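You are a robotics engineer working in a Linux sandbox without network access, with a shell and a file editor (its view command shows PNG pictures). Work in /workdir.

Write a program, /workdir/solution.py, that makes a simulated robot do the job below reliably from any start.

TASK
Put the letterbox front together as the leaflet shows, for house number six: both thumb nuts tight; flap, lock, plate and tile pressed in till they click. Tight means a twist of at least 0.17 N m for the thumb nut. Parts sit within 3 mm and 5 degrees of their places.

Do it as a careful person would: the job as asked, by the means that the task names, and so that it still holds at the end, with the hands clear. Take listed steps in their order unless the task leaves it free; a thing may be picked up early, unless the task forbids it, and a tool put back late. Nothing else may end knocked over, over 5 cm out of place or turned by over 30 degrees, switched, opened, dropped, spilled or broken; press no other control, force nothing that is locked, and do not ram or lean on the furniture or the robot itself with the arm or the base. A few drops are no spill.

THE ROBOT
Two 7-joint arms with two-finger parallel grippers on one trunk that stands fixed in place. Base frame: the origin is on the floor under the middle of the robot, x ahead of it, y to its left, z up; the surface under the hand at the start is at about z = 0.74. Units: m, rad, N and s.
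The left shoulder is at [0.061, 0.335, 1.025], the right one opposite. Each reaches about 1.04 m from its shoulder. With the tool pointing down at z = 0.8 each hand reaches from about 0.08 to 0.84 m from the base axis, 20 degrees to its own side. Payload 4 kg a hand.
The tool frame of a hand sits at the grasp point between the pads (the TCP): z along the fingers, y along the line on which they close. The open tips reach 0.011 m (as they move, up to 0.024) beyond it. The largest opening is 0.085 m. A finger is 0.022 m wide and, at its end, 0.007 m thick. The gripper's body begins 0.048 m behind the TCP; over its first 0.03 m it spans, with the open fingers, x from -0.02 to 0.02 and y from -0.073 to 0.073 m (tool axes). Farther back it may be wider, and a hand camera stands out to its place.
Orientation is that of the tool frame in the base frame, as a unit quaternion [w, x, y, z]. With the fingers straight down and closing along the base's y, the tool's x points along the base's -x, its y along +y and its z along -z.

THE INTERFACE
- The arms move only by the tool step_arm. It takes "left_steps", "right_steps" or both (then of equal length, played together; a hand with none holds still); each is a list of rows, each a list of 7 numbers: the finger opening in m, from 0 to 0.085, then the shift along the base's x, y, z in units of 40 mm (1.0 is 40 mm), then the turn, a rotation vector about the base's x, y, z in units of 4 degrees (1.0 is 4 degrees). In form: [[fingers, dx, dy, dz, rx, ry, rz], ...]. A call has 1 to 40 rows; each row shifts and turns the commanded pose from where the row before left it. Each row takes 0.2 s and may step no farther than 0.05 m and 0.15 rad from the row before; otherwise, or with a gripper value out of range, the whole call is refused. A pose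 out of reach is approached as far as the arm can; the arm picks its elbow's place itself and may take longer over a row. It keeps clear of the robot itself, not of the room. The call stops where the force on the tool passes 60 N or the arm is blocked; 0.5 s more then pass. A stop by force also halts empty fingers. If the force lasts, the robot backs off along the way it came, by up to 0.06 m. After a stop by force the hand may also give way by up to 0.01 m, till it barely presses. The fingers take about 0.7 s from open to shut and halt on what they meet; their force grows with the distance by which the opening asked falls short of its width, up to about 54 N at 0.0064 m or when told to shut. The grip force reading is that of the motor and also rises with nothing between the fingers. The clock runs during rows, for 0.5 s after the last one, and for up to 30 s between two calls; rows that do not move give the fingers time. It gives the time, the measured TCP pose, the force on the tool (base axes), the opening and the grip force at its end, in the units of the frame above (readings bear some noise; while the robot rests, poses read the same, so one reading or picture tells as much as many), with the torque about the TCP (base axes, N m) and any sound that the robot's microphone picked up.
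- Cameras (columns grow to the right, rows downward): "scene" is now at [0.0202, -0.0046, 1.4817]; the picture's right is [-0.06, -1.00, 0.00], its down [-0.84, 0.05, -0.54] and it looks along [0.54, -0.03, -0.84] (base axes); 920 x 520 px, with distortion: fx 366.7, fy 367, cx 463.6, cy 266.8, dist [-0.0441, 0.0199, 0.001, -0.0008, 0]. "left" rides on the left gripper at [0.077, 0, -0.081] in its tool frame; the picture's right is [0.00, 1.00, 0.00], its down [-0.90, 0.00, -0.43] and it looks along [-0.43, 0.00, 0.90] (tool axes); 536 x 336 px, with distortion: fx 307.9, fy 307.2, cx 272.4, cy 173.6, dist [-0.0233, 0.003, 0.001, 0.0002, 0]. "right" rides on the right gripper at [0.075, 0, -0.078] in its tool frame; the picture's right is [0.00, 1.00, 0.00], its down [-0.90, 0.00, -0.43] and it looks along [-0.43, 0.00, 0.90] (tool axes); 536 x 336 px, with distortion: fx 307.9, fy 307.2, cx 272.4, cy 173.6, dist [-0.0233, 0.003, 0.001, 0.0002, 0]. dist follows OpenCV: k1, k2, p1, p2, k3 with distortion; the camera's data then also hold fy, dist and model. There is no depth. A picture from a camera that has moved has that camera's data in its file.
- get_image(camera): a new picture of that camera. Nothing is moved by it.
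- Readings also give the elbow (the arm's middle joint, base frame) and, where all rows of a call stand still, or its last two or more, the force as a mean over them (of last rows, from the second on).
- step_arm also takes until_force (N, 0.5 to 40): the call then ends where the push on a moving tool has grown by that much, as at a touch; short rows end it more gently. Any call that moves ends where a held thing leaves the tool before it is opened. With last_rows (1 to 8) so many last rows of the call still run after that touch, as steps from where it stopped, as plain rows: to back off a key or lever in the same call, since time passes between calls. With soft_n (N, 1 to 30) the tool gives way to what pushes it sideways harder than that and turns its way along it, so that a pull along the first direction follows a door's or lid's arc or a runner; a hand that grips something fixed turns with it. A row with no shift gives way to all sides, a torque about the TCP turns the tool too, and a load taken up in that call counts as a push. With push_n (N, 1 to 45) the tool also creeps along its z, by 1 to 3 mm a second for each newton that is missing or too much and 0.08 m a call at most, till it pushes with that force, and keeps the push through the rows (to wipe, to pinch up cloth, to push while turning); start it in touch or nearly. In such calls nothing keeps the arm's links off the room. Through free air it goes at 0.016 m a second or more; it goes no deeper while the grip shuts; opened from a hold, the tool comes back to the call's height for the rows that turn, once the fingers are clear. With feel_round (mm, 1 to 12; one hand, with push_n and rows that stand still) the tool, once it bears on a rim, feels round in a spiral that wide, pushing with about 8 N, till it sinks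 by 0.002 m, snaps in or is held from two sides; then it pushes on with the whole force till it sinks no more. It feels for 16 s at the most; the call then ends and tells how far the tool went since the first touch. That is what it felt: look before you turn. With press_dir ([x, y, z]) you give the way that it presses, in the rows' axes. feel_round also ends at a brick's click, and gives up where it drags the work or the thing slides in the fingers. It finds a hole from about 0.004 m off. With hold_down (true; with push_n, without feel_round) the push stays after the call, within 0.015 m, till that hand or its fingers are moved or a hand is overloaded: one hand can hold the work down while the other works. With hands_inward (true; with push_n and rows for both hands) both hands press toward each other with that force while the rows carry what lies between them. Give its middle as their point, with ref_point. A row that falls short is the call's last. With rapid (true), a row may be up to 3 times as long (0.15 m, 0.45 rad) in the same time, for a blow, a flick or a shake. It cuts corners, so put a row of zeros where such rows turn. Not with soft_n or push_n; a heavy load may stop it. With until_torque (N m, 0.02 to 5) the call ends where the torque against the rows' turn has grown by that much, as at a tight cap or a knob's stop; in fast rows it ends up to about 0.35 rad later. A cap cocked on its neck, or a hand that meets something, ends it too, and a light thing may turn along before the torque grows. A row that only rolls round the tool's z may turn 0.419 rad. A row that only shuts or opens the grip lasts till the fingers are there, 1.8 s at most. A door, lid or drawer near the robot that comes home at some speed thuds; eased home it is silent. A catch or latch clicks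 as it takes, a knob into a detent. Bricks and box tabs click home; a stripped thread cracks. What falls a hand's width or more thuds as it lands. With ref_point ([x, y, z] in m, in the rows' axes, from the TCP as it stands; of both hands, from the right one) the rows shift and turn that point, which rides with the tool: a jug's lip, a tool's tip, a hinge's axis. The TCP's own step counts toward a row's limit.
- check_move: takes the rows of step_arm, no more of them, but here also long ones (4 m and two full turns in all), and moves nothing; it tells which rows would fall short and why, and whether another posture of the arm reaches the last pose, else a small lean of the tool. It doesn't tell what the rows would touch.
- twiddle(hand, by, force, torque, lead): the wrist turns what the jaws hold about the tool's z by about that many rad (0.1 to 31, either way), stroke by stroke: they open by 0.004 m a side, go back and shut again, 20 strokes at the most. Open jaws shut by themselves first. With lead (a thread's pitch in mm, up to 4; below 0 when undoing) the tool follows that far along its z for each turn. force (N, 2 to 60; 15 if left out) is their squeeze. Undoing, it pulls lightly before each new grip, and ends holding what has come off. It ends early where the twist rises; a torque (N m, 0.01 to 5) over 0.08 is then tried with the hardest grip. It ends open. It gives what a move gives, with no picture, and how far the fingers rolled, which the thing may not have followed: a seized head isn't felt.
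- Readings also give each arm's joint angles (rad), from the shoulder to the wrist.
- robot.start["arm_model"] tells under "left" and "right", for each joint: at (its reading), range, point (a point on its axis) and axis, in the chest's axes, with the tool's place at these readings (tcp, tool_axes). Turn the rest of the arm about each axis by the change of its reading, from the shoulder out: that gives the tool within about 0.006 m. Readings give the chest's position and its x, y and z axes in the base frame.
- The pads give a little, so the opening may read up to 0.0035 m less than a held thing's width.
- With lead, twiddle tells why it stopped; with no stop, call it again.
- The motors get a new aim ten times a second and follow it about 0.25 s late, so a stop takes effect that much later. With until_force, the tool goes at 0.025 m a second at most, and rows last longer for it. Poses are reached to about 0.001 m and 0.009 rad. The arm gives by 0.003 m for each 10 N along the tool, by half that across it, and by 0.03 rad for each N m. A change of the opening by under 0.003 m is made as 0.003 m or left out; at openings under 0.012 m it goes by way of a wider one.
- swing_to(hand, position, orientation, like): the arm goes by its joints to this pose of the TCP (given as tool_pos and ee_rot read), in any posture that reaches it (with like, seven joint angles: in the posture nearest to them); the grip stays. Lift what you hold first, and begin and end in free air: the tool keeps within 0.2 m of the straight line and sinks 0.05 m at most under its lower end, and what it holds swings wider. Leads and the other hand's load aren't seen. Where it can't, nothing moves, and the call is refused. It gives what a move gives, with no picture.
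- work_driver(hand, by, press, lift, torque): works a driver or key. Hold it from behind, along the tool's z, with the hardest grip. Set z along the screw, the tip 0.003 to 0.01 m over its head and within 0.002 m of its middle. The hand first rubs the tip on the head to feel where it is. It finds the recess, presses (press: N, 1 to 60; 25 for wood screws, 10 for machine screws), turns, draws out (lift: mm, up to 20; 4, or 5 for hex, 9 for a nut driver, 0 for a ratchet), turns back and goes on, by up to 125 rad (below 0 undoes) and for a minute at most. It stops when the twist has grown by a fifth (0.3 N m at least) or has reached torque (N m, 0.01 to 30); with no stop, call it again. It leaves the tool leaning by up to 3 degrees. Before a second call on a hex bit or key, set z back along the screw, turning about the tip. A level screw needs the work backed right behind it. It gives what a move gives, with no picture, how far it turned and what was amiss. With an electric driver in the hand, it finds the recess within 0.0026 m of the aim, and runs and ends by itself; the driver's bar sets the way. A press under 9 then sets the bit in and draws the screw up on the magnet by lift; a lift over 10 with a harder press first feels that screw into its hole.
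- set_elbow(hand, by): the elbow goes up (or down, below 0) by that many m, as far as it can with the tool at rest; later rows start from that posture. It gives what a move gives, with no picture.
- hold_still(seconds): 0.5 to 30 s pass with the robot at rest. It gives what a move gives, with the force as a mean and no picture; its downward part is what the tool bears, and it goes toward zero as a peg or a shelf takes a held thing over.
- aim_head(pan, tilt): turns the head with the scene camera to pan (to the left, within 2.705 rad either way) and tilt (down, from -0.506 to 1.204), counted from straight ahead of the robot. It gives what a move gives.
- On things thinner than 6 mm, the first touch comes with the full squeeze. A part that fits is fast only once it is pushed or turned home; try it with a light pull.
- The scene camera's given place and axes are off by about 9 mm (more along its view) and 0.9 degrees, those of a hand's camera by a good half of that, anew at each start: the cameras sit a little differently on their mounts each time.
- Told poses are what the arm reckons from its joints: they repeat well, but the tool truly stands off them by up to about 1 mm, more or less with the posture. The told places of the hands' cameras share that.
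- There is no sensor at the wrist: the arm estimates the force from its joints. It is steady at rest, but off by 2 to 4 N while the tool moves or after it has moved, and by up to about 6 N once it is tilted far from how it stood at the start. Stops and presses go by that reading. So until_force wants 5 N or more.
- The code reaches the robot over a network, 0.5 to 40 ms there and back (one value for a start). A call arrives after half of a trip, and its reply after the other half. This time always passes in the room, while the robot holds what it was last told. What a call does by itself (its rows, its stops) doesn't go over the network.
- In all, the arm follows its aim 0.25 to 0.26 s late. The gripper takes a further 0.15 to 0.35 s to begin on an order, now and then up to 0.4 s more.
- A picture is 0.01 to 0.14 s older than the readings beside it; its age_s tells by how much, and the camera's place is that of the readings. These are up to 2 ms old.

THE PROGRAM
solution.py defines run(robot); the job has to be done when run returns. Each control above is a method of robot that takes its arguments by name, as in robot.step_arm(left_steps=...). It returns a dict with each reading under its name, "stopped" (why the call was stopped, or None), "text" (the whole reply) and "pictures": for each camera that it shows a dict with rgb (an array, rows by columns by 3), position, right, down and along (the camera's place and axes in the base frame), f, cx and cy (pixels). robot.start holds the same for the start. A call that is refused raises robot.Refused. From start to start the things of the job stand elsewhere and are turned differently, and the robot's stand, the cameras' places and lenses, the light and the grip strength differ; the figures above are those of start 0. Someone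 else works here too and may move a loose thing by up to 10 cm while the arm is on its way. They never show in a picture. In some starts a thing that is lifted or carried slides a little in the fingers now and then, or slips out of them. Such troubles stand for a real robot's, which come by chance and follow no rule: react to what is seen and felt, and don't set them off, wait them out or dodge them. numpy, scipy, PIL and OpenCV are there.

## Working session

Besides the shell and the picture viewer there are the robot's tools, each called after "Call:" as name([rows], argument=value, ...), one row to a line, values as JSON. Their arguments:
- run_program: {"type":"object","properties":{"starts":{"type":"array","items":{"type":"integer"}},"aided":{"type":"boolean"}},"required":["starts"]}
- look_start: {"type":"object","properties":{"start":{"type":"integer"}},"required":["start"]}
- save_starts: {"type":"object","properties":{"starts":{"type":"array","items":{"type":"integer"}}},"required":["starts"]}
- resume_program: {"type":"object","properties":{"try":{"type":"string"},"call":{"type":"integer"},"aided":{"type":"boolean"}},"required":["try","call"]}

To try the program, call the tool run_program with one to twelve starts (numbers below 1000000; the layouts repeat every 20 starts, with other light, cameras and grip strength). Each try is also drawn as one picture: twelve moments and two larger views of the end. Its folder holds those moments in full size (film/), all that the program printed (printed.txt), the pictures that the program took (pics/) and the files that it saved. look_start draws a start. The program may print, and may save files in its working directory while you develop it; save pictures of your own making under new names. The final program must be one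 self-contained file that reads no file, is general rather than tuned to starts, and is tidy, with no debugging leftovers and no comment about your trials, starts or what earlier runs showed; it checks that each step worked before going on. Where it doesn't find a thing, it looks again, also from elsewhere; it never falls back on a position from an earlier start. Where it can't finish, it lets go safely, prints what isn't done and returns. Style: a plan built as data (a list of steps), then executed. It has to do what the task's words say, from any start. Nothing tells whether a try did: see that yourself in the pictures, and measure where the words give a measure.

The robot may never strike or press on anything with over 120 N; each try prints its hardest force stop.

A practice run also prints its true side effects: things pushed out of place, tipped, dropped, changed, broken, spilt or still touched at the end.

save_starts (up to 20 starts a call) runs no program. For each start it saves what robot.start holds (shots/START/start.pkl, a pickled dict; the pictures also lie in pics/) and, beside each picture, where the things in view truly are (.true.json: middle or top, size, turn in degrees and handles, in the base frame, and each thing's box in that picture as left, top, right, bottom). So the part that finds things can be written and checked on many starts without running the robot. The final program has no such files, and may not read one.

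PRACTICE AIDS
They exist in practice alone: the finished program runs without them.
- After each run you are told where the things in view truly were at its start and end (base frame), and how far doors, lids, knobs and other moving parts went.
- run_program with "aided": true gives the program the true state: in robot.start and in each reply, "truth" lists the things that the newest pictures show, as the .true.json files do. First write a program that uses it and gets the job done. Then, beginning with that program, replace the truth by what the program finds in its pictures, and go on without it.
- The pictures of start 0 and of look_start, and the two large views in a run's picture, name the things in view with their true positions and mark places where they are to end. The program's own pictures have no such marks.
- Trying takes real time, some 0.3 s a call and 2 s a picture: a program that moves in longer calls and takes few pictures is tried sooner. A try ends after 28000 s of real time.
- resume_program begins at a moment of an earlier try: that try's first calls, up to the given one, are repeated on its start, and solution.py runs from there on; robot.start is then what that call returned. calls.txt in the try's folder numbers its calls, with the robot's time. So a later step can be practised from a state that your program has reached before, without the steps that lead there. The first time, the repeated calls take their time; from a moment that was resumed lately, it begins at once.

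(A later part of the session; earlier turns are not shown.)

```bash
cd /workdir && cat src/g_bench.py
```

```text
# ---------------------------------------------------------------- the bench: what is where, and moving about it

class Bench:
    MARGIN = 20.0

    def __init__(self, robot):
        self.link = Link(robot)
        self.arms = [Arm(self.link, name) for name in HANDS]
        self.arm = None                 # the one at work; the other is parked
        self.frame = None
        self.fitted = {}                # the parts on the frame by their names, with their poses in it
        self.loose = []
        self.step = None                # the step at hand
        self.wanted = None              # its part, where that was last known to be
        self.before = None              # the head camera's picture at the beginning of that step
        self.overview = None
        self.bias = np.eye(4)           # takes what the head camera sees to where it is
        self.clutter = np.zeros((0, 3))

    def place_of(self, name):
        return self.frame if name == "frame" else self.frame @ self.fitted[name].at

    def seat_of(self, step):
        return self.place_of(step.base) @ step.seat

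    def assembly(self):
        """The frame and the parts on it, by their names."""
        kinds = {} if self.frame is None else {"frame": "frame", **{name: it.kind for name, it in self.fitted.items()}}
        return {name: Thing(kind, self.place_of(name)) for name, kind in kinds.items()}

    # ---- keeping clear

    def others(self, but):
        things = [thing for thing in self.loose if thing is not but]
        return things if but and but.kind == "frame" else things + list(self.assembly().values())

    def ground(self, but, near, radius):
        """Points all through the known things about a place."""
        points = np.vstack([np.zeros((0, 3))] + [thing.points(4) for thing in self.others(but)])
        return points[norm(points[:, :2] - near[:2, 3], axis=1) < radius]

    def obstacles(self, but=None):
        return cKDTree(np.vstack([self.clutter] + [thing.points() for thing in self.others(but)]))

    def gaps(self, tree, poses, balls):
        """For each ball the least room that it has, up to the margin, with the tool at these poses."""
        middles = np.stack([apply(at, balls[:, :3]) for at in poses])
        room = np.minimum(tree.query(middles, distance_upper_bound=80)[0], middles[..., 2] - TABLE + 12)
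        return np.minimum(room.min(0) - balls[:, 3], self.MARGIN)

    def effort(self, tree, arm, at, opening):
        """How awkward a pose of the tool is."""
        cramped = self.MARGIN - self.gaps(tree, [at], hand_balls(opening))
        stretch = arm.stretch(at)
        strains = (abs(arm.winding(at)) - 90) / 45, (abs(stretch - 490) - 200) / 15, (abs(arm.bend(at) - 58) - 40) / 4
        return ((np.maximum(strains, 0) ** 2).sum() + stretch / 400 + (cramped ** 2).sum() / 200
                + 0.6 * (arm is not self.arm))

    def choose(self, options, limit=np.inf):
        """Of options (cost, arm, poses, ...) the cheapest whose poses are in reach, if any; its arm is then at work."""
        for option in sorted(options, key=lambda option: option[0])[:20]:
            cost, arm, poses = option[:3]
            if cost < limit:
                self.work_with(arm)
                if arm.reaches(*poses):
                    note("chose", arm.name, cost, [(round(arm.winding(at)), round(arm.stretch(at)), round(arm.bend(at))) for at in poses])
                    return option
        return None

    def nearest(self, ways, opening):
        """Of several ways, each a list of the tool's poses, the easiest for either hand, which is then at work."""
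        tree = self.obstacles()
        choice = self.choose([(sum(self.effort(tree, arm, at, opening) + tilt_of(at @ DOWN) / 10 for at in way)
                               + abs(arm.winding(way[0]) - arm.winding(arm.tool)) / 360, arm, way)
                              for arm in self.arms for way in ways(arm)])
        if not choice:
            raise Failed("no hand can get there")
        self.arm.opening = opening
        return choice[2]

    def travel(self, goal):
        """Takes the hand at work to a pose by the shortest way that is clear and in reach."""
        arm, tree = self.arm, self.obstacles()
        balls = hand_balls(max(arm.opening, arm.width))
        if arm.load:
            points = arm.load.points(20)
            balls = np.vstack([balls, np.c_[points, np.zeros(len(points))]])
        ends = arm.tool, goal
        needed, longest = self.gaps(tree, ends, balls) - 3, max(728, *map(arm.stretch, ends))
        shortest = min(280, *map(arm.stretch, ends))

        def way(rise, inward):
            start, end = (raised(at, max(0, min(other[2, 3] for other in ends) + rise - at[2, 3])) for at in ends)
            return [start, *(pose(-inward * unit(at[:3, 3] * (1, 1, 0))) @ at for at in (start, end)), end, goal]

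        def fault(goals):
            poses = arm.route(goals, 15)
            stretches = [arm.stretch(at) for at in poses]
            return (np.maximum(needed - self.gaps(tree, poses, balls), 0).max() + len(poses) / 100
                    + max(0, max(stretches) - longest, shortest - min(stretches)))

        arm.go(*min((way(rise, inward) for inward in (0, 90) for rise in (0, 20, 45, 75, 110, 150, 200, 260)), key=fault))

    def park(self):
        if self.arm:
            self.travel(self.arm.home)
            self.arm.swing_home()
        self.arm = None

    def work_with(self, arm):
        if arm is not self.arm:
            self.park()
            self.arm = arm

    def clear_view(self):
        """Lifts both hands from where they start and swings them aside."""
        for arm in self.arms:
            arm.move(raised(arm.tool, max(0, 1100 - arm.tool[2, 3])))
        for arm in self.arms:
            arm.swing_home()

    # ---- looking

    def vantage(self, at, height, yaws):
        """Takes a hand to where its camera looks down on a pose, and gives the picture."""
        goals = [flat(*at[:3, 3], yaw_of(at) + yaw) @ flat(-35, 0, height) @ DOWN for yaw in yaws]
        self.travel(*self.nearest(lambda arm: [[arm.eased(goal, at[:3, 3])] for goal in goals], 85.0))
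        return self.arm.look()

    def look_over(self):
        """Parks the hands and gives the head camera's picture of the table."""
        self.park()
        self.link.call("aim_head", pan=0.0, tilt=0.95)
        return View(self.link.picture("scene"))

    def sweep(self, kind):
        """Yields the places at which a hand camera, from high above the table, seems to see a thing."""
        for x, y in ((420, -170), (650, -170), (650, 280), (420, 280)):
            with suppress(Failed):
                at, merit = Overview(self.vantage(flat(x, y, TABLE), 290, ANY_WAY)).spot(kind)
                note("sweep", kind, at, merit)
                if merit > 0.35:
                    yield at

    def survey(self, view, kinds):
        """Finds the frame and the loose parts of these kinds in the head camera's picture; gives those that moved."""
        overview = Overview(view)
        seen, merit = overview.spot("frame")
        note("spot frame", seen, merit)
        guesses = [] if self.frame is None else [self.frame]
        if merit > 0.35:
            guesses.insert(0, self.bias @ seen)
            overview.blot(SHAPES["frame"], seen)
        if self.frame is None:
            self.clutter = overview.clutter()
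        self.measure_frame(itertools.chain(guesses, self.sweep("frame")))
        if apart(self.frame, seen)[0] < 45:
            self.bias = pose(self.frame[:3, 3] - seen[:3, 3])

        overview = self.overview = Overview(view)
        overview.compare(self.before)
        overview.blot(SHAPES["frame"], inv(self.bias) @ self.frame)
        found = []
        for kind in sorted(kinds, key=list(PATCHES).index):
            at, merit = overview.spot(kind)
            note("spot", kind, at, merit)
            if merit > 0.48:
                found.append(Thing(kind, self.bias @ raised(at, PARTS[kind].rest), LIES[kind][0]))
                overview.blot(found[-1].shape, raised(at, PARTS[kind].rest))

        def same(old, new):
            return old.kind == new.kind and norm(old.at[:2, 3] - new.at[:2, 3]) < 15

        moved = [new for new in found if not any(same(old, new) for old in self.loose)]
        kept = [old for old in self.loose if any(same(old, new) for new in found)
                or old.kind not in [new.kind for new in moved]]
        self.clutter, self.loose = apply(self.bias, overview.clutter()), kept + moved
        return moved

    def measure_frame(self, guesses):
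        """Finds the frame at one of these poses; a hand that has not done so yet learns from it how its camera sits."""
        known = self.frame
        for guess in guesses:
            reverse = known is not None and abs(wrap(yaw_of(guess) - yaw_of(known))) > 90
            self.frame = guess @ flat(yaw=180 * reverse)
            with suppress(Failed):
                for arm in self.arms[::-1]:
                    if arm.fix is None:
                        self.learn_camera(arm)
                at, share = locate(self.vantage(self.frame, 190, ANY_WAY), SHAPES["frame"], self.frame, LYING, 36, 6)
                note("frame", at, share)
                if share > 0.5:
                    self.frame = flat(*at[:2, 3], TABLE, yaw_of(at))
                    return
        self.frame = known
        raise Failed("the frame is not to be seen")

    def learn_camera(self, arm):
        self.work_with(arm)
        arm.opening = 85.0
        at, views, poses = self.frame, [], []
        for winding, height, radius in ((90, 200, 45), (90, 105, 10), (-90, 105, 40), (-90, 200, 10)):
            yaw = arm.bearing(self.frame) + 180 + winding * arm.side
            self.travel(arm.eased(flat(*at[:2, 3], TABLE, yaw) @ flat(-25, 0, height) @ DOWN, at[:3, 3]))
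            view = arm.look()
            at, _ = locate(view, SHAPES["frame"], flat(*at[:3, 3], yaw_of(at)), FREE, radius, 3 if views else 6,
                           span(4 if views else 20, 4))
            at, share = refine(view, SHAPES["frame"], at, FREE)
            note("calib", at, share)
            if share < 0.6:
                raise Failed("the frame is not where the head camera saw it")
            views.append(view)
            poses.append(at)
        fix, at, error = calibrate(views, SHAPES["frame"], poses)
        note("fix", fix[:3, 3], turn_of(fix), at, error)
        if error > 2.5:
            raise Failed("the frame did not stay where it was")
        arm.fix, self.frame = fix, at

    def sight(self, view, thing, radius, turn, yaws=(0,)):
        """Finds a thing in a hand camera's picture, near where it is thought to lie and turned by one of the yaws."""
        fits = [locate(thing.clearest(view), thing.shape, thing.at @ flat(yaw=yaw), ASKEW if thing.askew else LYING,
                       radius, 0 if thing.round else turn) for yaw in yaws]
        merits = [replace(thing, at=at).merit(view, share) if len(yaws) > 1 else share for at, share in fits]
        note("sight", thing.kind, fits[np.argmax(merits)][0], np.array([share for _, share in fits]) * 100, np.array(merits) * 100, radius)
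        if max(merits) < (0.3 if thing.askew else 0.4):
            raise Failed(f"the {thing.kind} is not where it was")
        at = fits[np.argmax(merits)][0]
        thing.at = at @ flat(yaw=yaw_of(thing.at) - yaw_of(at)) if thing.round else at

    def inspect(self, kind):
        """Looks closely at a loose part of a kind, and tells how it lies."""
        thing = self.wanted = next((thing for thing in self.loose if thing.kind == kind), None)
        if thing is None:
            raise Failed(f"no {kind} is to be seen")
        if thing.long:
            self.sight(self.vantage(thing.at, 150, (0, 180)), thing, 24, 6, (0, 180))
        else:
            self.sight(self.vantage(thing.at, 125, ANY_WAY), thing, 24, 45, (0,) if thing.round else (0, 90, 180, 270))
        return thing

    # ---- looking for a part that is lost

    def credence(self, thing):
        """What seems to lie on something else is believed only where the head camera saw a change."""
        if not thing.askew:
            return 1.0
        return 0.5 + 0.45 * float(ramp(self.overview.newness(thing.shape, inv(self.bias) @ thing.at), 0.05, 0.3))

    def candidates(self, view, thing, cells, ground, others):
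        """The likeliest poses of a part that lies one way up, so many cells of a grid about its place."""
        cell, sweep = (30, 15) if thing.long else (16, 30)
        yaws = [0] if thing.round else range(0, 360 if thing.shape.bodies else 180, sweep)
        trials = []
        for x, y, yaw in itertools.product(span(cells * cell, cell), span(cells * cell, cell), yaws):
            at = rested(thing.shape, flat(*(thing.at[:2, 3] + (x, y)), TABLE, yaw), ground)
            points = outline(view, thing.shape, at, others)
            if tilt_of(at) < 50 and len(points) >= 10:
                trial = replace(thing, askew=at[2, 3] > TABLE + 2)
                heights = sorted({0, 0 if trial.askew else PARTS[thing.kind].rest})
                trial.at, merit = next(search(trial.clearest(view), points, at, cell / 2 + 1,
                                              0 if thing.round else sweep / 2, heights))
                trials.append((trial.at, merit * self.credence(trial)))
        return distinct(sorted(trials, key=lambda trial: -trial[1]), cloud(thing.shape, 30), 6)

    def recognise(self, view, kind, near, cells):
        """The likeliest way in which a picture shows a part near a place, however it lies, and its merit up to 1."""
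        ground = self.ground(None, near, 210 if Thing(kind, near).long else 80)
        others = [(thing.shape, thing.at) for thing in self.others(None)]
        face = self.wanted.own[:3, 2] if self.wanted else np.array([0, 0, 1.0])
        seat, best = self.seat_of(self.step), (None, 0.0)
        for shape in LIES[kind]:
            starts = self.candidates(view, Thing(kind, near, shape), cells, ground, others)
            if Thing(kind, near, shape).upright and apart(near, seat)[0] < 100:
                starts += [raised(seat, part * PARTS[kind].sunk) for part in (0, 0.7)]
            for at in starts:
                trials = [Thing(kind, at, shape, askew=True)]
                trials += [Thing(kind, flat(*at[:2, 3], level, yaw_of(at)), shape)
                           for level in {TABLE, TABLE + PARTS[kind].rest} if abs(at[2, 3] - level) < 6]
                for trial, yaw in itertools.product(trials, (0, 180) if shape.edges else (0,)):
                    fit, share = refine(trial.clearest(view), shape, trial.at @ flat(yaw=yaw),
                                        ASKEW if trial.askew else LYING, others, (5, 4, 3, 2, 2))
                    thing = replace(trial, at=fit)
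                    merit = thing.merit(view, share) * self.credence(thing) + 0.03 * thing.own[:3, 2] @ face
                    best = max(best, (thing, merit), key=lambda result: result[1])
        note("recognise", kind, *([LIES[kind].index(best[0].shape), best[0].at, best[0].askew] if best[0] else []), best[1], near, cells)
        return best

    def hunt(self, kind, places):
        """Looks at one place after another, and then more closely, till it finds a part there."""
        for place in places:
            with suppress(Failed):
                heights = (190, 150) if Thing(kind, place).long else (140, 115)
                thing, merit = self.recognise(self.vantage(flat(*place[:2, 3], TABLE + 20), heights[0], ANY_WAY), kind, place, 2)
                if merit > 0.4:
                    view = self.vantage(thing.at, heights[1], (0, 180) if thing.long else ANY_WAY)
                    thing, merit = self.recognise(view, kind, thing.at, 1)
                if merit > 0.5:
                    self.overview.blot(thing.shape, inv(self.bias) @ thing.at)
                    self.clutter = apply(self.bias, self.overview.clutter())
                    self.loose.insert(0, thing)
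                    self.wanted = thing
                    return thing
        raise Failed(f"no {kind} is to be seen")

    def recover(self, kind, kinds):
        """Looks over the table anew after a mishap, and for the part of a kind, if one is given, wherever it is."""
        self.loose = [thing for thing in self.loose if thing is not self.wanted]
        moved = self.survey(self.look_over(), kinds)
        if kind:
            self.loose = [thing for thing in self.loose if thing.kind != kind or thing not in moved]
            places = [thing.at for thing in moved + [self.wanted] if thing and thing.kind == kind]
            places += [self.bias @ at for at in self.overview.changes(LIES[kind][0])]
            self.hunt(kind, itertools.chain(places, self.sweep(kind)))
```

```bash
cd /workdir && cat src/e_arm.py src/f_parts.py
```

```text
# ---------------------------------------------------------------- the arms

class Failed(Exception):
    """A step did not work."""


class Link:
    """The robot, its newest readings and the number of clicks that it has heard."""

    def __init__(self, robot):
        self.robot = robot
        self.readings = dict(robot.start)
        self.clicks = 0

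    def call(self, control, **arguments):
        try:
            reply = getattr(self.robot, control)(**arguments)
        except self.robot.Refused as refusal:
            raise Failed(f"{control} was refused: {refusal}") from None
        self.readings.update(reply)
        self.clicks += any(line.startswith("heard") and ("snap" in line or "click" in line)
                           for line in reply["text"].splitlines())
        return reply

    def picture(self, camera):
        return self.call("get_image", camera=camera)["pictures"][camera]


class Arm:
    UPPER, FORE, HAND = 421.0, 314.0, 309.0     # from the shoulder to the elbow, the wrist and the TCP
    EASY = 715.0                                # the elbow keeps some bend with the wrist this far out

    def __init__(self, link, name):
        self.link, self.name = link, name
        self.side = 1 if name == "left" else -1
        self.shoulder = np.array([61.0, 335.0 * self.side, 1025.0])
        self.home = flat(300, 480 * self.side, 1080, -90 * self.side) @ DOWN
        self.opening = min(self.width, 85.0)
        self.mount = inv(self.tool) @ View(link.robot.start["pictures"][name]).told
        self.fix = None     # the mounting error of its camera
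        self.aim = None     # where it was last told to go
        self.load = None

    def reading(self, what):
        return np.array(self.link.readings[f"{self.name}_{what}"], float)

    @property
    def tool(self):
        out = pose(self.reading("tool_pos") * 1000)
        out[:3, :3] = Rotation.from_quat(np.roll(self.reading("ee_rot"), -1)).as_matrix()
        return out

    @property
    def width(self):
        return float(self.reading("width")) * 1000

    def look(self):
        view = View(self.link.picture(self.name), np.eye(4) if self.fix is None else self.fix)
        view.tool = view.told @ inv(self.mount)
        view.fingers = [(finger_shape(self.width), view.tool)]
        return view

    def bearing(self, at):
        return np.degrees(np.arctan2(*(at[:2, 3] - self.shoulder[:2])[::-1]))

    def winding(self, at):
        """How far the last joint is turned from its middle with the tool at a pose."""
        return wrap(twist_of(at) - self.bearing(at) - 180)

    def stretch(self, at):
        return norm(apply(at, (0, 0, -self.HAND)) - self.shoulder)

    def bend(self, at):
        """How far the wrist is bent inward with the tool at a pose and the elbow up; at 0 it flips over."""
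        way = apply(at, (0, 0, -self.HAND)) - self.shoulder
        far = norm(way)
        dip = np.arccos(np.clip((self.FORE ** 2 + far ** 2 - self.UPPER ** 2) / (2 * self.FORE * far), -1, 1))
        return np.degrees(np.arctan2(-at[2, 2], unit(way[:2]) @ at[:2, 2]) - dip + np.arcsin(way[2] / far))

    def eased(self, at, pivot):
        """A pose leant about a point toward the shoulder, just so far that the arm gets there easily."""
        axis = apply(flat(yaw=self.bearing(pose(pivot))), (0, -1, 0))
        for lean in range(0, 45, 2):
            out = pose(pivot, axis * lean) @ pose(-pivot) @ at
            if self.stretch(out) <= self.EASY:
                break
        return out

    def route(self, goals, step=35.0, sweep=8.0):
        """Poses, a row apart, through the goals; the wrist turns the way that keeps it off its stops."""
        here = self.tool
        if self.aim is not None and max(apart(self.aim, here)) > 3:
            here = self.aim
        joint = -self.side * np.degrees(self.reading("joint angles")[6])
        winding = joint + wrap(self.winding(here) - joint)
        poses = [here]
        for goal in goals:
            lean, twist = lean_of(here), twist_of(here)
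            spin = wrap(twist_of(goal) - twist)
            wound = winding + spin - (self.bearing(goal) - self.bearing(here))
            if abs(wound) > (195 if abs(spin) < 45 else 180):
                spin, wound = spin + wrap(wound) - wound, wrap(wound)
            shift, tilt = goal[:3, 3] - here[:3, 3], lean_of(goal) - lean
            count = int(np.ceil(max(norm(shift) / step, (abs(spin) + norm(tilt)) / sweep, 1e-6)))
            poses += [pose(here[:3, 3] + shift * part, lean + tilt * part) @ flat(yaw=twist + spin * part) @ DOWN
                      for part in np.arange(1, count + 1) / count]
            here, winding = goal, wound
        return poses

    def row(self, shift=(0, 0, 0), turn=(0, 0, 0)):
        return [self.opening / 1000, *(float(v) / 40 for v in shift), *(float(v) / 4 for v in turn)]

    def rows(self, poses):
        return [self.row(two[:3, 3] - one[:3, 3], turn_of(two @ inv(one))) for one, two in zip(poses, poses[1:])]

    def reaches(self, *goals):
        rows = self.rows(self.route(goals, 200, 45))
        return "fall short" not in self.link.call("check_move", **{self.name + "_steps": rows})["text"]

    def play(self, rows, **options):
        """Plays rows and tells why they were stopped, if they were."""
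        for first in range(0, len(rows), 40):
            stopped = self.link.call("step_arm", **{self.name + "_steps": rows[first:first + 40]}, **options)["stopped"]
            if stopped:
                self.aim = None
                return stopped
        return None

    def move(self, *goals, step=35.0, **options):
        rows = self.rows(self.route(goals, step)) + [self.row()]
        self.aim = goals[-1]
        return self.play(rows, **options)

    def go(self, *goals, step=35.0):
        stopped = self.move(*goals, step=step)
        if stopped or max(apart(self.tool, goals[-1])) > 10:
            self.aim = None
            raise Failed(f"the {self.name} hand did not get there: {stopped or 'out of reach'}")

    def lift(self, height):
        self.go(raised(self.tool, height), step=15)

    def lower(self, goal):
        """Goes gently to a pose, and tells whether it met something on the way."""
        return bool(self.move(goal, step=3, until_force=6))

    def settle(self, goal, lever=20.0):
        """Nudges the tool till what lies up to `lever` from it is where it should be."""
        self.aim = None
        for _ in range(3):
            shift, turn = goal[:3, 3] - self.tool[:3, 3], turn_of(goal @ inv(self.tool))
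            if norm(shift[:2]) < 0.4 and abs(np.radians(turn[2])) * lever < 0.4 and abs(shift[2]) < 0.8:
                return
            self.play([self.row(0.6 * shift, 0.6 * turn), self.row()])

    def grip(self, opening):
        self.opening = float(np.clip(opening, 0, 85))
        self.play([self.row()])

    def use(self, control, **arguments):
        """Runs one of the robot's own routines with this hand."""
        self.aim = None
        return self.link.call(control, hand=self.name, **arguments)

    def swing(self, at, bend):
        """Goes to a pose by the joints, into the posture with the elbow up and the wrist bent so far inward."""
        like = np.radians([-self.side * self.bearing(at), 17, 0, 86, 0, bend, -self.side * self.winding(at)])
        quaternion = np.roll(Rotation.from_matrix(at[:3, :3]).as_quat(), 1)
        self.use("swing_to", position=(at[:3, 3] / 1000).tolist(), orientation=quaternion.tolist(), like=like.tolist())

    def swing_home(self):
        """Goes aside into the usual posture; a wrist that is flipped over is first held straight out and flipped back."""
        with suppress(Failed):
            return self.swing(self.home, 75)
        wrist, axis = apply(self.home, (0, 0, -self.HAND)), apply(flat(yaw=self.bearing(self.home)), (0, -1, 0))
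        straight = pose(wrist, 65 * axis) @ pose(-wrist) @ self.home
        self.go(self.home, straight)
        with suppress(Failed):
            self.swing(straight, 15)
        self.go(self.home)


# ---------------------------------------------------------------- how the parts are handled

def marks(z, rings=(), paths=()):
    """Points along rings (x, y, diameter) and along paths of x-y pairs, at a height."""
    points = [ring(x, y, across, z, 48)[0][:, :2] for x, y, across in rings]
    points += [np.linspace(one, two, 20) for path in paths for one, two in zip(path, path[1:])]
    return np.insert(np.vstack(points), 2, z, axis=1)


SIX = marks(15, [(0, -7, 15.6)], [[(-8, -6), (-7, 3), (-3, 10.5), (5, 15)]])
MAIL = marks(15, [(2.1, -2.2, 7.4), (12.9, 6.1, 0)],
             [[(-18.7, -6.3), (-18.7, 6.3), (-12.6, -2.2), (-6.5, 6.3), (-6.5, -6.3)],
              [(6.5, 1.5), (6.5, -6.3)], [(12.9, 1.5), (12.9, -6.3)], [(18.9, 6.5), (18.9, -6.3)]])
LOCK_HEAD = (0, 0, 22.5)
ANY_WAY = tuple(range(0, 360, 30))


@dataclass
class Part:
    width: float                # between the pads, which close along its y
    tips: tuple                 # where the finger tips hold it
    rim: float                  # how high over its seat it meets the rim of its hole
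    sunk: float                 # it is in its hole when it stands no higher than this
    top: float = 0.0            # where it is pressed
    spins: tuple = (0,)         # the turns that leave it as good as the same
    rest: float = 0.0           # how high over the table it waits
    marks: np.ndarray = None    # points that tell which way round it lies
    ink: float = -1.0           # whether they are lighter or darker than the rest of it


PARTS = {
    "flap": Part(12, (0, 0, 8), rim=8, sunk=5.5, top=21, spins=(0, 180)),
    "hatch": Part(12.5, (0, 42, 9.5), rim=8, sunk=2.5, marks=marks(8.7, [(3, -20, k) for k in (2, 8, 14)])),
    "panel": Part(56, (0, 0, 1.5), rim=17, sunk=12, rest=12, marks=marks(8, [(3, -8, k) for k in (2, 8, 14)])),
    "nut": Part(24.5, (0, 0, 2), rim=9, sunk=7.6, spins=ANY_WAY, marks=marks(0, [(0, 0, 2)])),
    "lock": Part(22.5, (0, 0, 19), rim=16.5, sunk=13, top=29, spins=ANY_WAY),
    "plate": Part(24, (0, 0, 5), rim=3.5, sunk=2.1, top=15, marks=MAIL, ink=1.0),
    "tile": Part(44, (0, 0, 5), rim=3.5, sunk=2.1, top=15, marks=SIX),
}


@dataclass(eq=False)
class Thing:
    """A part where it lies, or, in the hand, where it sits in the tool's frame."""
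    kind: str
    at: np.ndarray
    shape: Shape = None     # the way up that it lies; upright if none is given
    askew: bool = False     # it lies on or against something else

    def __post_init__(self):
        self.shape = self.shape or SHAPES[self.kind]

    @property
    def own(self):
        return self.at @ self.shape.own

    @property
    def upright(self):
        return self.shape.own[2, 2] > 0.99

    @property
    def round(self):
        """It looks the same from all sides."""
        return bool(self.shape.bodies) and abs(self.shape.own[2, 2]) > 0.99

    @property
    def long(self):
        return np.ptp(cloud(self.shape)[:, 0]) > 100

    @property
    def marked(self):
        """It has marks, and they face up."""
        marks = PARTS[self.kind].marks
        return marks is not None and self.shape.own[2, 2] * (1 if marks[0, 2] else -1) > 0.99

    @property
    def rest(self):
        """The height of the rest on which it waits, if it does."""
        rest = PARTS[self.kind].rest
        return rest if abs(self.at[2, 3] - TABLE - rest) < 3 and not self.askew else 0.0

    def points(self, step=8.0):
        return apply(self.at, cloud(self.shape, step))

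    def clearest(self, view):
        """The view, or its hues, whichever shows it better."""
        return view.hue if self.kind == "lock" or self.kind == "nut" and not self.askew else view

    def likeness(self, view):
        """How well its marks show where they should, up to 1."""
        part = PARTS[self.kind]
        half_x, half_y, z = np.abs(part.marks).max(0) + (3, 3, 0)
        face = np.log(view.plane(view.tone.mean(2), self.own @ flat(z=z), half_x, half_y, 0.5) + 5)
        gaps = cKDTree(part.marks[:, :2]).query(np.stack(np.meshgrid(span(half_x, 0.5), span(half_y, 0.5)), -1))[0]
        face, ink = (unit(values - values.mean()) for values in (face.ravel(), np.exp(-(gaps.ravel() / 2.2) ** 2)))
        return part.ink * face @ ink

    def brassiness(self, view):
        """How well brass fills its outline and ends there, up to 1."""
        mask = np.zeros(view.rgb.shape[:2], np.uint8)
        for body in self.shape.bodies:
            cv2.fillConvexPoly(mask, cv2.convexHull(np.round(view.project(apply(self.own, body))).astype(np.int32)), 1)
        if mask.sum() < 50:
            return 0.0
        near = cv2.distanceTransform(1 - mask, cv2.DIST_L2, 3) < 0.4 * np.sqrt(mask.sum())
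        yellow = view.hue.tone[near] @ (0, 1, -1)
        yellow = np.clip(yellow, *np.percentile(yellow, (25, 80)))
        return unit(yellow - yellow.mean()) @ unit(mask[near] - mask[near].mean())

    def merit(self, view, share):
        """How well a view shows it, about 1 at best, given the share of its edges that fit."""
        if self.kind == "lock":
            return (share + self.brassiness(view)) / 2
        return share * (0.5 + self.likeness(view)) if self.marked else share


@dataclass
class Grip:
    at: np.ndarray      # the tool's pose in the thing's frame
    width: float
    cost: float = 0.0


def pinch(tips, width, yaw=0.0, lean=0.0):
    """The tool's pose with the finger tips at a point; leant, with their lower corners at its height."""
    tips = np.add(tips, (0, 0, 11 * abs(np.sin(np.radians(lean)))))
    return flat(*tips, yaw) @ pose(turn=(0, lean, 0)) @ flat(z=tip_reach(width)) @ DOWN


def pinches(tips, width, yaws, leans=(0,)):
    return [Grip(pinch(tips, width, yaw, lean), width, abs(lean) / 4) for yaw in yaws for lean in leans]


def grips(thing):
    """The ways to take a thing so that it can be fitted; on a rest, the pads cover all of its sides."""
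    part = PARTS[thing.kind]
    if thing.upright:
        tips = np.subtract(part.tips, (0, 0, 0.7 * thing.rest))
        return pinches(tips, part.width, *((ANY_WAY,) if thing.round else ((0, 180), (0, -8, 8, -16, 16))))
    if thing.kind == "lock" and not thing.round:
        head, back = apply(thing.shape.own, LOCK_HEAD), flat(z=tip_reach(part.width) - 4) @ DOWN
        return [Grip(flat(*head, yaw) @ pose(turn=(0, lean, 0)) @ back, part.width, cost)
                for yaw, lean, cost in ((180, 45, 0), (180, 55, 0.3), (180, 35, 0.5), (0, -30, 2))]
    return []


def handles(thing):
    """The ways to take a thing so that it can be moved about on the table."""
    if thing.kind == "frame":
        return pinches((0, 20, 36), PARTS["hatch"].width, (0, 180), (0, -15, 15))
    part, size = PARTS[thing.kind], np.ptp(cloud(thing.shape), axis=0)
    if thing.long:
        return pinches(part.tips, part.width, (0, 180), (0, -15, 15, -30, 30)) + [
            grip for x, y, across, low, _ in thing.shape.posts
            for grip in pinches((x, y, low + 2), across, ANY_WAY, (0, -15, 15, -30, 30))]
    x, _, z = apply(thing.shape.own, LOCK_HEAD) if thing.kind == "lock" else (0, 0, size[2] / 2)
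    if thing.shape.bodies:
        widths = dict.fromkeys(ANY_WAY if thing.round else (0, 180), part.width)
    else:
        widths = {0: size[1], 90: size[0], 180: size[1], 270: size[0]}
    return [grip for yaw, width in widths.items() for lean in (0, -15, 15, -30, 30, -45, 45, -60, 60)
            for grip in pinches((x, 0, max(2.0, z - 3 - 11 * abs(np.sin(np.radians(lean))))), width, (yaw,), (lean,))]


def rested(shape, at, ground):
    """The pose in which a thing that is let down at a place comes to rest on the table and the `ground` points."""
    half = np.abs(cloud(shape)[:, :2]).max(0)
    under = apply(inv(at), ground)
    under = under[(np.abs(under[:, :2]) < half).all(1)]
    if not len(under):
        return at
    under = np.vstack([under, [(i * half[0], j * half[1], 0) for i in (-1, 1) for j in (-1, 1)]])
    x, y, height = linprog([0, 0, 1], -np.c_[under[:, :2], np.ones(len(under))], -under[:, 2], bounds=(None, None)).x
    return at @ pose((0, 0, height), unit(np.array([y, -x, 0])) * np.degrees(np.arctan(np.hypot(x, y))))


def keyway(view, lock):
    """By how much the keyway of an upright lock is turned from the y of a pose, and how dark it is."""
    face = np.log(view.plane(view.tone, lock @ flat(z=PARTS["lock"].top), 14, 14, 0.25) + 5).astype(np.float32)
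    light, brass = face.mean(2), ramp(face[..., 1] - face[..., 2], 0.1, 0.3)
    depths = np.zeros(180)
    for yaw in range(180):
        left, slot, right = (average(light, [box(x, 0, 1.3, 8, 0, 0)], yaw, 0.25) for x in (-2.4, 0, 2.4))
        depth = (np.minimum(left, right) - slot) * average(brass, fence(4, 10, 0, 2), yaw, 0.25)
        depths[yaw] = depth[24:-24, 24:-24].max()
    weights = np.maximum(depths - 0.75 * depths.max(), 0)
    return np.degrees(np.angle(weights @ np.exp(2j * np.radians(range(180))))) / 2, depths.max()


def hand_balls(opening):
    """The hand and the wrist as balls in the tool's frame: x, y, z, radius."""
    tip, inner = tip_reach(opening), opening / 2
    pairs = [(6, inner + 4, tip - 6, 6), (-6, inner + 4, tip - 6, 6), (0, inner + 8, tip - 22, 12),
             (0, inner + 16, tip - 48, 20), (0, inner + 5, -65, 24), (70, 22, -88, 24), (52, 22, -150, 30)]
    return np.array([(x, side * y, z, radius) for x, y, z, radius in pairs for side in (-1, 1)]
                    + [(0, 0, z, 46) for z in range(-110, -330, -40)], float)
```

```bash
cd /workdir && grep -n "" runs/020_start49/log.txt | sed -n '/STEP panel/,$p' | grep -v "check\|picture" | cut -c1-220 | sed 's/ j \[.*\]\( \[\|$\)/ \1/' | head -120
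```

```text
133:# STEP panel
134:  [88] 175.9 step_ l  [300.4 478.9 1079.7 -0.4 0.2 -90.0] F [1.1, -2.5, 1.5] w 85.3 j [-1.2 -0.1 -0.6 1.8 -0.0 1.4 -1.0] 
135:  [89] 177.7 swing l  [300.0 480.3 1079.6 -0.0 0.2 -90.2] F [2.0, -2.9, 0.8] w 85.3 j [-0.8 -0.1 -0.2 1.8 -0.0 1.4 -1.0] 
136:  [90] 178.7 aim_h r {'pan': 0.0, 'tilt': 0.95} [300.2 -480.0 1080.0 -0.1 0.2 90.0] F [0.8, 2.6, 1.7] w 85.3 j [-0.9 -0.1 -0.3 1.8 -0.0 1.4 -1.0] 
138:# chose left 1.64 [(78, 395, 46)]
139:  [93] 181.8 step_ l  [406.0 374.5 902.0 0.1 -0.2 -94.8] F [1.6, 0.2, -0.4] w 85.3 j [-0.5 0.3 -0.4 2.0 0.2 0.8 -1.5] 
141:# sight panel [404.5 339.7 752.2 0.0 -0.0 -93.5] [54.4 91.5] [8.6 131.8] 24
142:# direct 7.18 False 0
143:# chose left 7.18 [(86, 352, 25), (86, 347, 19), (-55, 472, 45), (-55, 462, 38)]
144:  [96] 184.9 step_ l  [405.0 339.9 792.8 0.0 -0.3 -93.8] F [1.5, -1.8, 0.7] w 70.4 j [-0.2 0.6 -0.3 2.2 0.3 0.5 -1.8] 
146:# sight panel [404.3 339.9 752.5 0.0 -0.0 -93.6] [77.9] [77.9] 8
147:  [98] 186.0 step_ l  [403.9 339.6 786.7 -0.0 0.3 -93.2] F [0.1, -0.3, 1.6] w 70.4 j [-0.2 0.6 -0.2 2.2 0.3 0.4 -1.8] 
148:  [99] 188.3 step_ l {'until_force': 6} [403.8 340.1 765.0 -0.1 0.2 -93.8] F [0.4, -1.0, 1.2] w 70.4 j [-0.2 0.6 -0.2 2.2 0.3 0.4 -1.8] 
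149:  [100] 189.3 step_ l  [404.0 340.3 765.2 0.0 -0.2 -93.7] F [1.9, -1.7, -0.3] w 70.4 j [-0.2 0.6 -0.2 2.2 0.3 0.4 -1.8] 
150:  [101] 190.2 step_ l  [405.3 340.1 765.3 0.0 -0.3 -93.8] F [2.2, -1.7, -1.7] w 70.4 j [-0.2 0.6 -0.2 2.2 0.3 0.4 -1.8] 
151:  [102] 191.1 step_ l  [403.9 339.8 764.9 -0.1 0.2 -93.8] F [0.9, -1.0, -1.8] w 70.4 j [-0.2 0.6 -0.2 2.2 0.3 0.4 -1.8] 
152:  [103] 192.9 step_ l  [404.0 339.7 765.2 -0.1 0.2 -93.2] F [1.1, -3.3, 0.1] w 56.1 j [-0.2 0.6 -0.2 2.2 0.4 0.4 -1.9] 
154:# gripped panel [403.7 339.9 752.7 0.0 -0.0 -93.8] 0.51 offset [-0.3 0.2 -0.2 0.1 -0.3 -0.5]
155:  [105] 194.1 step_ l  [404.1 340.0 795.3 -0.0 0.2 -93.2] F [0.1, -2.6, -2.1] w 56.1 j [-0.2 0.5 -0.3 2.2 0.3 0.5 -1.8] 
156:  [106] 200.8 step_ l  [443.5 20.5 837.0 0.0 0.5 92.3] F [-0.1, -0.8, -0.5] w 56.1 j [0.1 0.9 -1.0 1.6 0.9 1.1 0.1] 
158:# held panel [0.6 -0.6 -0.6 0.0 -0.7 0.8] 0.80
159:# base frame [406.2 85.3 740.2 -0.0 0.0 91.7] 0.97
160:  [108] 203.3 step_ l  [440.9 88.2 813.2 -0.2 0.0 91.9] F [2.1, -0.3, -1.0] w 56.1 j [-0.0 0.9 -1.0 1.8 0.9 1.0 0.2] 
162:# held panel [0.7 -0.6 -1.0 -0.0 -0.4 0.7] 0.62
163:  [110] 204.3 step_ l  [440.9 87.2 811.7 -0.2 0.0 91.9] F [0.8, -0.5, -1.8] w 56.1 j [-0.0 0.9 -1.0 1.8 0.9 1.0 0.2] 
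164:  [111] 205.3 step_ l  [440.9 87.2 811.2 -0.2 0.0 92.4] F [0.4, 0.9, -1.3] w 56.1 j [-0.0 0.9 -1.0 1.8 0.9 1.0 0.1] 
165:  [112] 206.2 step_ l  [440.8 88.0 810.6 -0.1 0.5 92.4] F [1.7, -1.2, -1.7] w 56.1 j [-0.1 0.9 -1.0 1.8 0.9 1.0 0.2] 
166:  [113] 207.4 step_ l {'until_force': 6} [440.2 88.0 805.5 -0.1 0.6 92.4] F [2.0, -3.4, 0.9] w 56.1  ["stopped in row 4 (left hand): the force on the tool changed by as much as was as
167:# landed 18.02 [0.4 0.4 18.0 0.0 0.3 0.2]
168:  [114] 212.0 step_ l {'push_n': 12, 'feel_round': 3, 'press_dir': [0, 0, -1]} [438.2 84.8 795.2 2.1 -0.2 94.1] F [-1.1, -1.5, -0.4] w 56.1  ['the left tool went since the first touch
169:# felt 7.71 [-2.6 3.0 7.7 2.2 -0.5 1.9]
170:  [115] 213.2 step_ l  [438.3 84.7 795.4 2.1 -0.2 94.1] F [-1.4, -1.3, 1.8] w 64.3 j [-0.0 1.0 -1.0 1.8 0.9 1.0 0.1] 
171:  [116] 214.5 step_ l  [438.2 84.5 840.2 2.1 -0.2 94.1] F [1.1, -0.2, -0.2] w 64.3 j [-0.0 0.9 -1.1 1.7 0.8 1.1 0.2] 
172:# chose left 1.30 [(-52, 518, 59)]
173:  [118] 216.8 step_ l  [442.0 52.5 924.8 0.1 0.1 91.9] F [-1.0, -2.4, -0.7] w 85.3 j [-0.0 0.8 -1.2 1.6 0.8 1.3 0.3] 
175:# base frame [405.8 85.8 740.0 0.0 0.0 91.8] 0.16
176:# FAILED panel the frame is not where it was 
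177:  [120] 217.7 step_ l  [442.0 52.5 924.7 0.1 0.1 91.9] F [-0.8, -2.2, -0.4] w 85.3 j [-0.0 0.8 -1.2 1.6 0.8 1.3 0.3] 
178:  [121] 223.9 step_ l  [299.7 480.2 1081.1 -0.2 -0.0 -90.3] F [0.8, -1.9, 1.0] w 85.3 j [-1.2 -0.1 -0.6 1.8 -0.0 1.4 -0.9] 
179:  [122] 225.8 swing l  [299.4 480.4 1080.4 -0.2 -0.0 -90.3] F [1.3, -2.0, 1.9] w 85.3 j [-0.9 -0.1 -0.3 1.8 -0.0 1.4 -1.0] 
180:  [123] 226.8 aim_h r {'pan': 0.0, 'tilt': 0.95} [300.2 -480.0 1080.0 -0.1 0.2 90.0] F [2.1, 0.8, 0.0] w 85.3 j [-0.9 -0.1 -0.3 1.8 -0.0 1.4 -1.0] 
182:# spot frame [343.0 108.0 740.0 0.0 0.0 -110.0] 0.80
183:# chose left 1.77 [(73, 453, 55)]
184:  [126] 234.6 step_ l  [398.2 118.6 929.7 -0.1 0.0 -139.5] F [-0.4, 0.3, 1.3] w 85.3 j [0.0 0.4 -0.7 1.8 0.3 1.0 -1.6] 
186:# frame [370.0 99.1 740.2 -0.0 0.0 71.2] 0.80
187:# spot plate [490.0 -174.0 740.0 0.0 0.0 155.0] 0.69
188:# spot tile [448.0 12.0 740.0 0.0 0.0 -0.0] 0.73
189:# spot nut [337.0 -78.0 740.0 0.0 0.0 -0.0] 0.90
190:# spot nut [280.0 -156.0 740.0 0.0 0.0 -0.0] 0.69
191:# spot lock [394.0 414.0 740.0 0.0 0.0 -0.0] 0.61
192:# chose left 1.31 [(102, 463, 55)]
193:  [129] 242.2 step_ l  [414.8 122.5 925.0 0.1 -0.1 -109.1] F [-0.4, 0.2, 0.3] w 85.3 j [0.1 0.4 -0.6 1.8 0.3 1.0 -2.0] 
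195:# base frame [369.9 99.0 740.0 -0.0 0.0 71.2] 0.90
196:# confirm panel [5.4 -3.8 0.0 -0.0 0.0 -0.1] 0.22 6.65 0.16 0.09
197:# chose left 1.67 [(-45, 503, 61)]
198:  [132] 248.2 step_ l  [406.8 54.5 948.6 0.1 0.2 96.3] F [1.9, -0.9, 0.7] w 85.3 j [-0.0 0.8 -1.3 1.6 0.7 1.3 0.1] 
200:# base frame [369.9 98.7 740.0 -0.0 0.0 71.2] 0.93
201:# confirm panel [0.2 -0.5 -0.0 -0.0 0.0 0.9] 0.13 0.70 1.08 0.21
202:# FAILED panel the panel does not lie in its place 
203:  [134] 249.2 step_ l  [406.8 54.5 948.8 0.1 0.2 96.3] F [1.8, -0.8, 0.9] w 85.3 j [-0.0 0.8 -1.3 1.6 0.7 1.3 0.1] 
204:  [135] 255.2 step_ l  [299.1 478.7 1081.5 0.1 -0.2 -89.9] F [0.9, -4.6, 2.1] w 85.3 j [-1.6 -0.1 -0.9 1.8 -0.1 1.4 -0.9] 
205:  [136] 257.9 swing l  [299.8 479.7 1080.3 0.2 -0.1 -90.0] F [0.4, -1.7, 0.5] w 85.3 j [-0.9 -0.1 -0.3 1.8 -0.0 1.4 -1.0] 
206:  [137] 258.9 aim_h r {'pan': 0.0, 'tilt': 0.95} [300.2 -480.0 1080.0 -0.1 0.2 90.0] F [0.6, 1.5, 0.4] w 85.3 j [-0.9 -0.1 -0.3 1.8 -0.0 1.4 -1.0] 
208:# spot frame [343.0 108.0 740.0 0.0 0.0 -110.0] 0.80
209:# chose left 1.77 [(72, 452, 55)]
210:  [140] 266.8 step_ l  [397.0 121.9 929.4 -0.2 0.2 -140.1] F [-0.2, -1.0, 0.6] w 85.3 j [0.0 0.4 -0.7 1.8 0.3 1.0 -1.6] 
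212:# frame [370.1 99.3 740.2 -0.0 0.0 71.2] 0.82
213:# spot panel [625.0 177.0 740.0 0.0 0.0 30.0] 0.21
214:# spot plate [490.0 -174.0 740.0 0.0 0.0 155.0] 0.69
215:# spot tile [448.0 12.0 740.0 0.0 0.0 -0.0] 0.73
216:# spot nut [337.0 -78.0 740.0 0.0 0.0 -0.0] 0.90
217:# spot nut [280.0 -156.0 740.0 0.0 0.0 -0.0] 0.68
218:# spot lock [376.0 417.0 740.0 0.0 0.0 -0.0] 0.64
219:# chose left 1.25 [(91, 480, 59)]
220:  [143] 276.4 step_ l  [421.1 119.3 951.2 0.1 -0.1 -120.0] F [0.2, -1.0, 0.2] w 85.3 j [0.1 0.4 -0.6 1.7 0.3 1.1 -1.9] 
222:# recognise panel 0 [436.9 84.8 780.9 8.3 -1.7 95.4] True 1.05 [403.1 88.5 775.0 0.0 0.0 71.2] 2
223:# chose left 1.69 [(-48, 521, 60)]
224:  [146] 295.4 step_ l  [440.0 51.1 930.0 -0.2 0.0 95.4] F [0.7, -1.5, -0.2] w 85.3 j [-0.0 0.8 -1.2 1.6 0.8 1.3 0.2] 
226:# recognise panel 0 [436.4 82.8 780.4 11.8 -6.2 97.2] True 0.68 [436.9 84.8 780.9 8.3 -1.7 95.4] 1
227:# direct 5.11 True 0
228:# chose left 8.65 [(-50, 537, 63), (-50, 532, 59), (-88, 507, 44), (-88, 501, 38)]
229:  [149] 308.3 step_ l  [446.7 78.3 827.4 11.9 -6.2 97.3] F [0.7, -0.5, 1.2] w 70.0 j [0.0 1.1 -1.1 1.5 0.8 1.4 0.3] 
231:# sight panel [437.4 82.2 780.4 7.3 -5.2 95.8] [41.3] [41.3] 8
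232:  [151] 309.4 step_ l  [442.9 79.2 823.5 7.5 -5.2 95.5] F [0.3, -0.8, 1.7] w 70.4 j [0.0 1.0 -1.1 1.6 0.9 1.3 0.2] 
233:  [152] 311.7 step_ l {'until_force': 6} [440.6 80.4 800.2 7.0 -5.2 96.2] F [-0.3, -1.5, 1.3] w 70.4 j [0.0 1.0 -1.1 1.6 0.9 1.2 0.2] 
234:  [153] 312.6 step_ l  [440.8 80.3 801.5 7.0 -5.2 95.6] F [1.2, -1.5, 0.0] w 70.4 j [0.0 1.0 -1.1 1.6 0.9 1.2 0.2] 
235:  [154] 313.5 step_ l  [440.5 81.3 800.4 7.0 -5.2 95.6] F [0.5, -0.6, 0.9] w 70.4 j [0.0 1.0 -1.1 1.6 0.9 1.2 0.2] 
236:  [155] 314.4 step_ l  [440.6 80.5 801.4 7.4 -5.3 96.0] F [1.5, -0.6, 1.1] w 70.0 j [0.0 1.0 -1.1 1.6 0.9 1.2 0.2] 
237:  [156] 316.4 step_ l  [443.9 79.0 808.0 6.7 -4.7 95.9] F [5.5, -1.7, 13.1] w 0.0 j [0.0 1.0 -1.1 1.6 0.9 1.2 0.2] 
238:# FAILED panel the fingers did not close on the panel 
239:  [157] 318.0 step_ l  [444.0 79.1 808.1 6.7 -4.7 95.9] F [0.1, -1.3, 4.1] w 9.9 j [0.0 1.0 -1.1 1.6 0.9 1.2 0.2] 
240:  [158] 319.1 step_ l  [440.2 80.5 861.1 7.1 -5.2 96.0] F [0.2, -1.4, -1.8] w 9.9 j [-0.0 1.0 -1.1 1.6 0.8 1.3 0.2] 
241:  [159] 325.3 step_ l  [296.2 481.8 1073.2 0.7 -0.7 -90.2] F [2.0, -0.7, 0.5] w 9.9 j [-1.3 -0.1 -0.6 1.8 -0.1 1.4 -0.9] 
242:  [160] 327.3 swing l  [299.9 480.5 1079.8 0.2 -0.1 -90.1] F [0.0, 0.3, -1.8] w 9.9 j [-0.8 -0.1 -0.3 1.8 -0.0 1.4 -1.0] 
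243:  [161] 328.4 aim_h r {'pan': 0.0, 'tilt': 0.95} [300.1 -480.0 1080.0 -0.1 0.2 90.0] F [2.2, 0.7, 0.1] w 85.3 j [-0.9 -0.1 -0.3 1.8 -0.0 1.4 -1.0] 
245:# spot frame [343.0 108.0 740.0 0.0 0.0 70.0] 0.92
246:# chose left 1.77 [(72, 452, 55)]
247:  [164] 336.9 step_ l  [397.0 121.1 929.4 -0.3 -0.1 -139.9] F [1.8, -0.7, 2.3] w 85.3 j [0.0 0.4 -0.7 1.8 0.3 1.0 -1.6] 
249:# frame [370.0 99.1 740.3 -0.0 0.0 71.3] 0.91
250:# spot panel [625.0 177.0 740.0 0.0 0.0 30.0] 0.21
251:# spot plate [490.0 -174.0 740.0 0.0 0.0 155.0] 0.69
252:# spot tile [364.0 -150.0 740.0 0.0 0.0 15.0] 0.61
253:# spot nut [337.0 -78.0 740.0 0.0 0.0 -0.0] 0.90
254:# spot nut [280.0 -156.0 740.0 0.0 0.0 -0.0] 0.68
255:# spot lock [394.0 414.0 740.0 0.0 0.0 -0.0] 0.59
256:# chose left 1.32 [(89, 509, 62)]
257:  [167] 346.5 step_ l  [454.6 112.6 951.0 -0.0 0.0 -120.4] F [0.6, -1.5, -0.3] w 85.3 j [0.1 0.5 -0.6 1.6 0.3 1.1 -1.8] 
259:# recognise panel 0 [418.4 85.4 779.5 -0.6 -1.2 82.0] True 1.07 [437.4 82.2 780.4 7.3 -5.2 95.8] 2
260:# chose left 1.50 [(113, 472, 56)]
261:  [170] 361.6 step_ l  [423.5 120.0 929.1 0.1 0.1 -97.5] F [1.7, -1.5, 2.2] w 85.3 j [0.2 0.4 -0.5 1.8 0.2 1.0 -2.2] 
263:# recognise panel 0 [417.2 85.5 778.7 -0.5 -0.8 82.7] True 1.05 [418.4 85.4 779.5 -0.6 -1.2 82.0] 1
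264:# direct 6.27 True 1
265:# chose left 18.62 [(-25, 445, 38), (-24, 467, 40)]
266:# drag panel [12.5 -21.7 0.0] 25.42 [417.3 86.4 786.7]
267:  [173] 376.7 step_ l  [418.1 86.1 830.0 0.0 0.2 120.0] F [0.7, -2.6, 2.1] w 0.0 j [-0.0 0.8 -1.0 1.8 0.9 1.0 -0.3] 
268:  [174] 379.4 step_ l {'until_force': 6} [417.8 85.3 807.7 -0.1 0.1 120.0] F [1.3, -2.2, 2.3] w 0.0  ["stopped in row 11 (left hand): the force on the tool changed by as much as was 
269:  [175] 381.9 step_ l {'push_n': 8, 'press_dir': [0, 0, -1]} [430.2 65.2 807.7 -0.1 -0.1 119.9] F [-0.5, 1.6, 3.9] w 0.0 j [0.0 0.9 -1.0 1.8 0.9 1.0 -0.3] 
270:  [176] 383.2 step_ l  [430.1 64.2 850.6 -0.0 0.3 120.0] F [2.2, -0.9, 0.5] w 0.0 j [0.0 0.8 -1.0 1.7 0.8 1.1 -0.3] 
271:# chose left 1.36 [(-22, 543, 65)]
272:  [178] 385.5 step_ l  [447.0 33.5 949.8 0.3 -0.2 119.9] F [1.3, -0.9, -1.2] w 84.7 j [0.1 0.8 -1.1 1.5 0.7 1.3 -0.2] 
```

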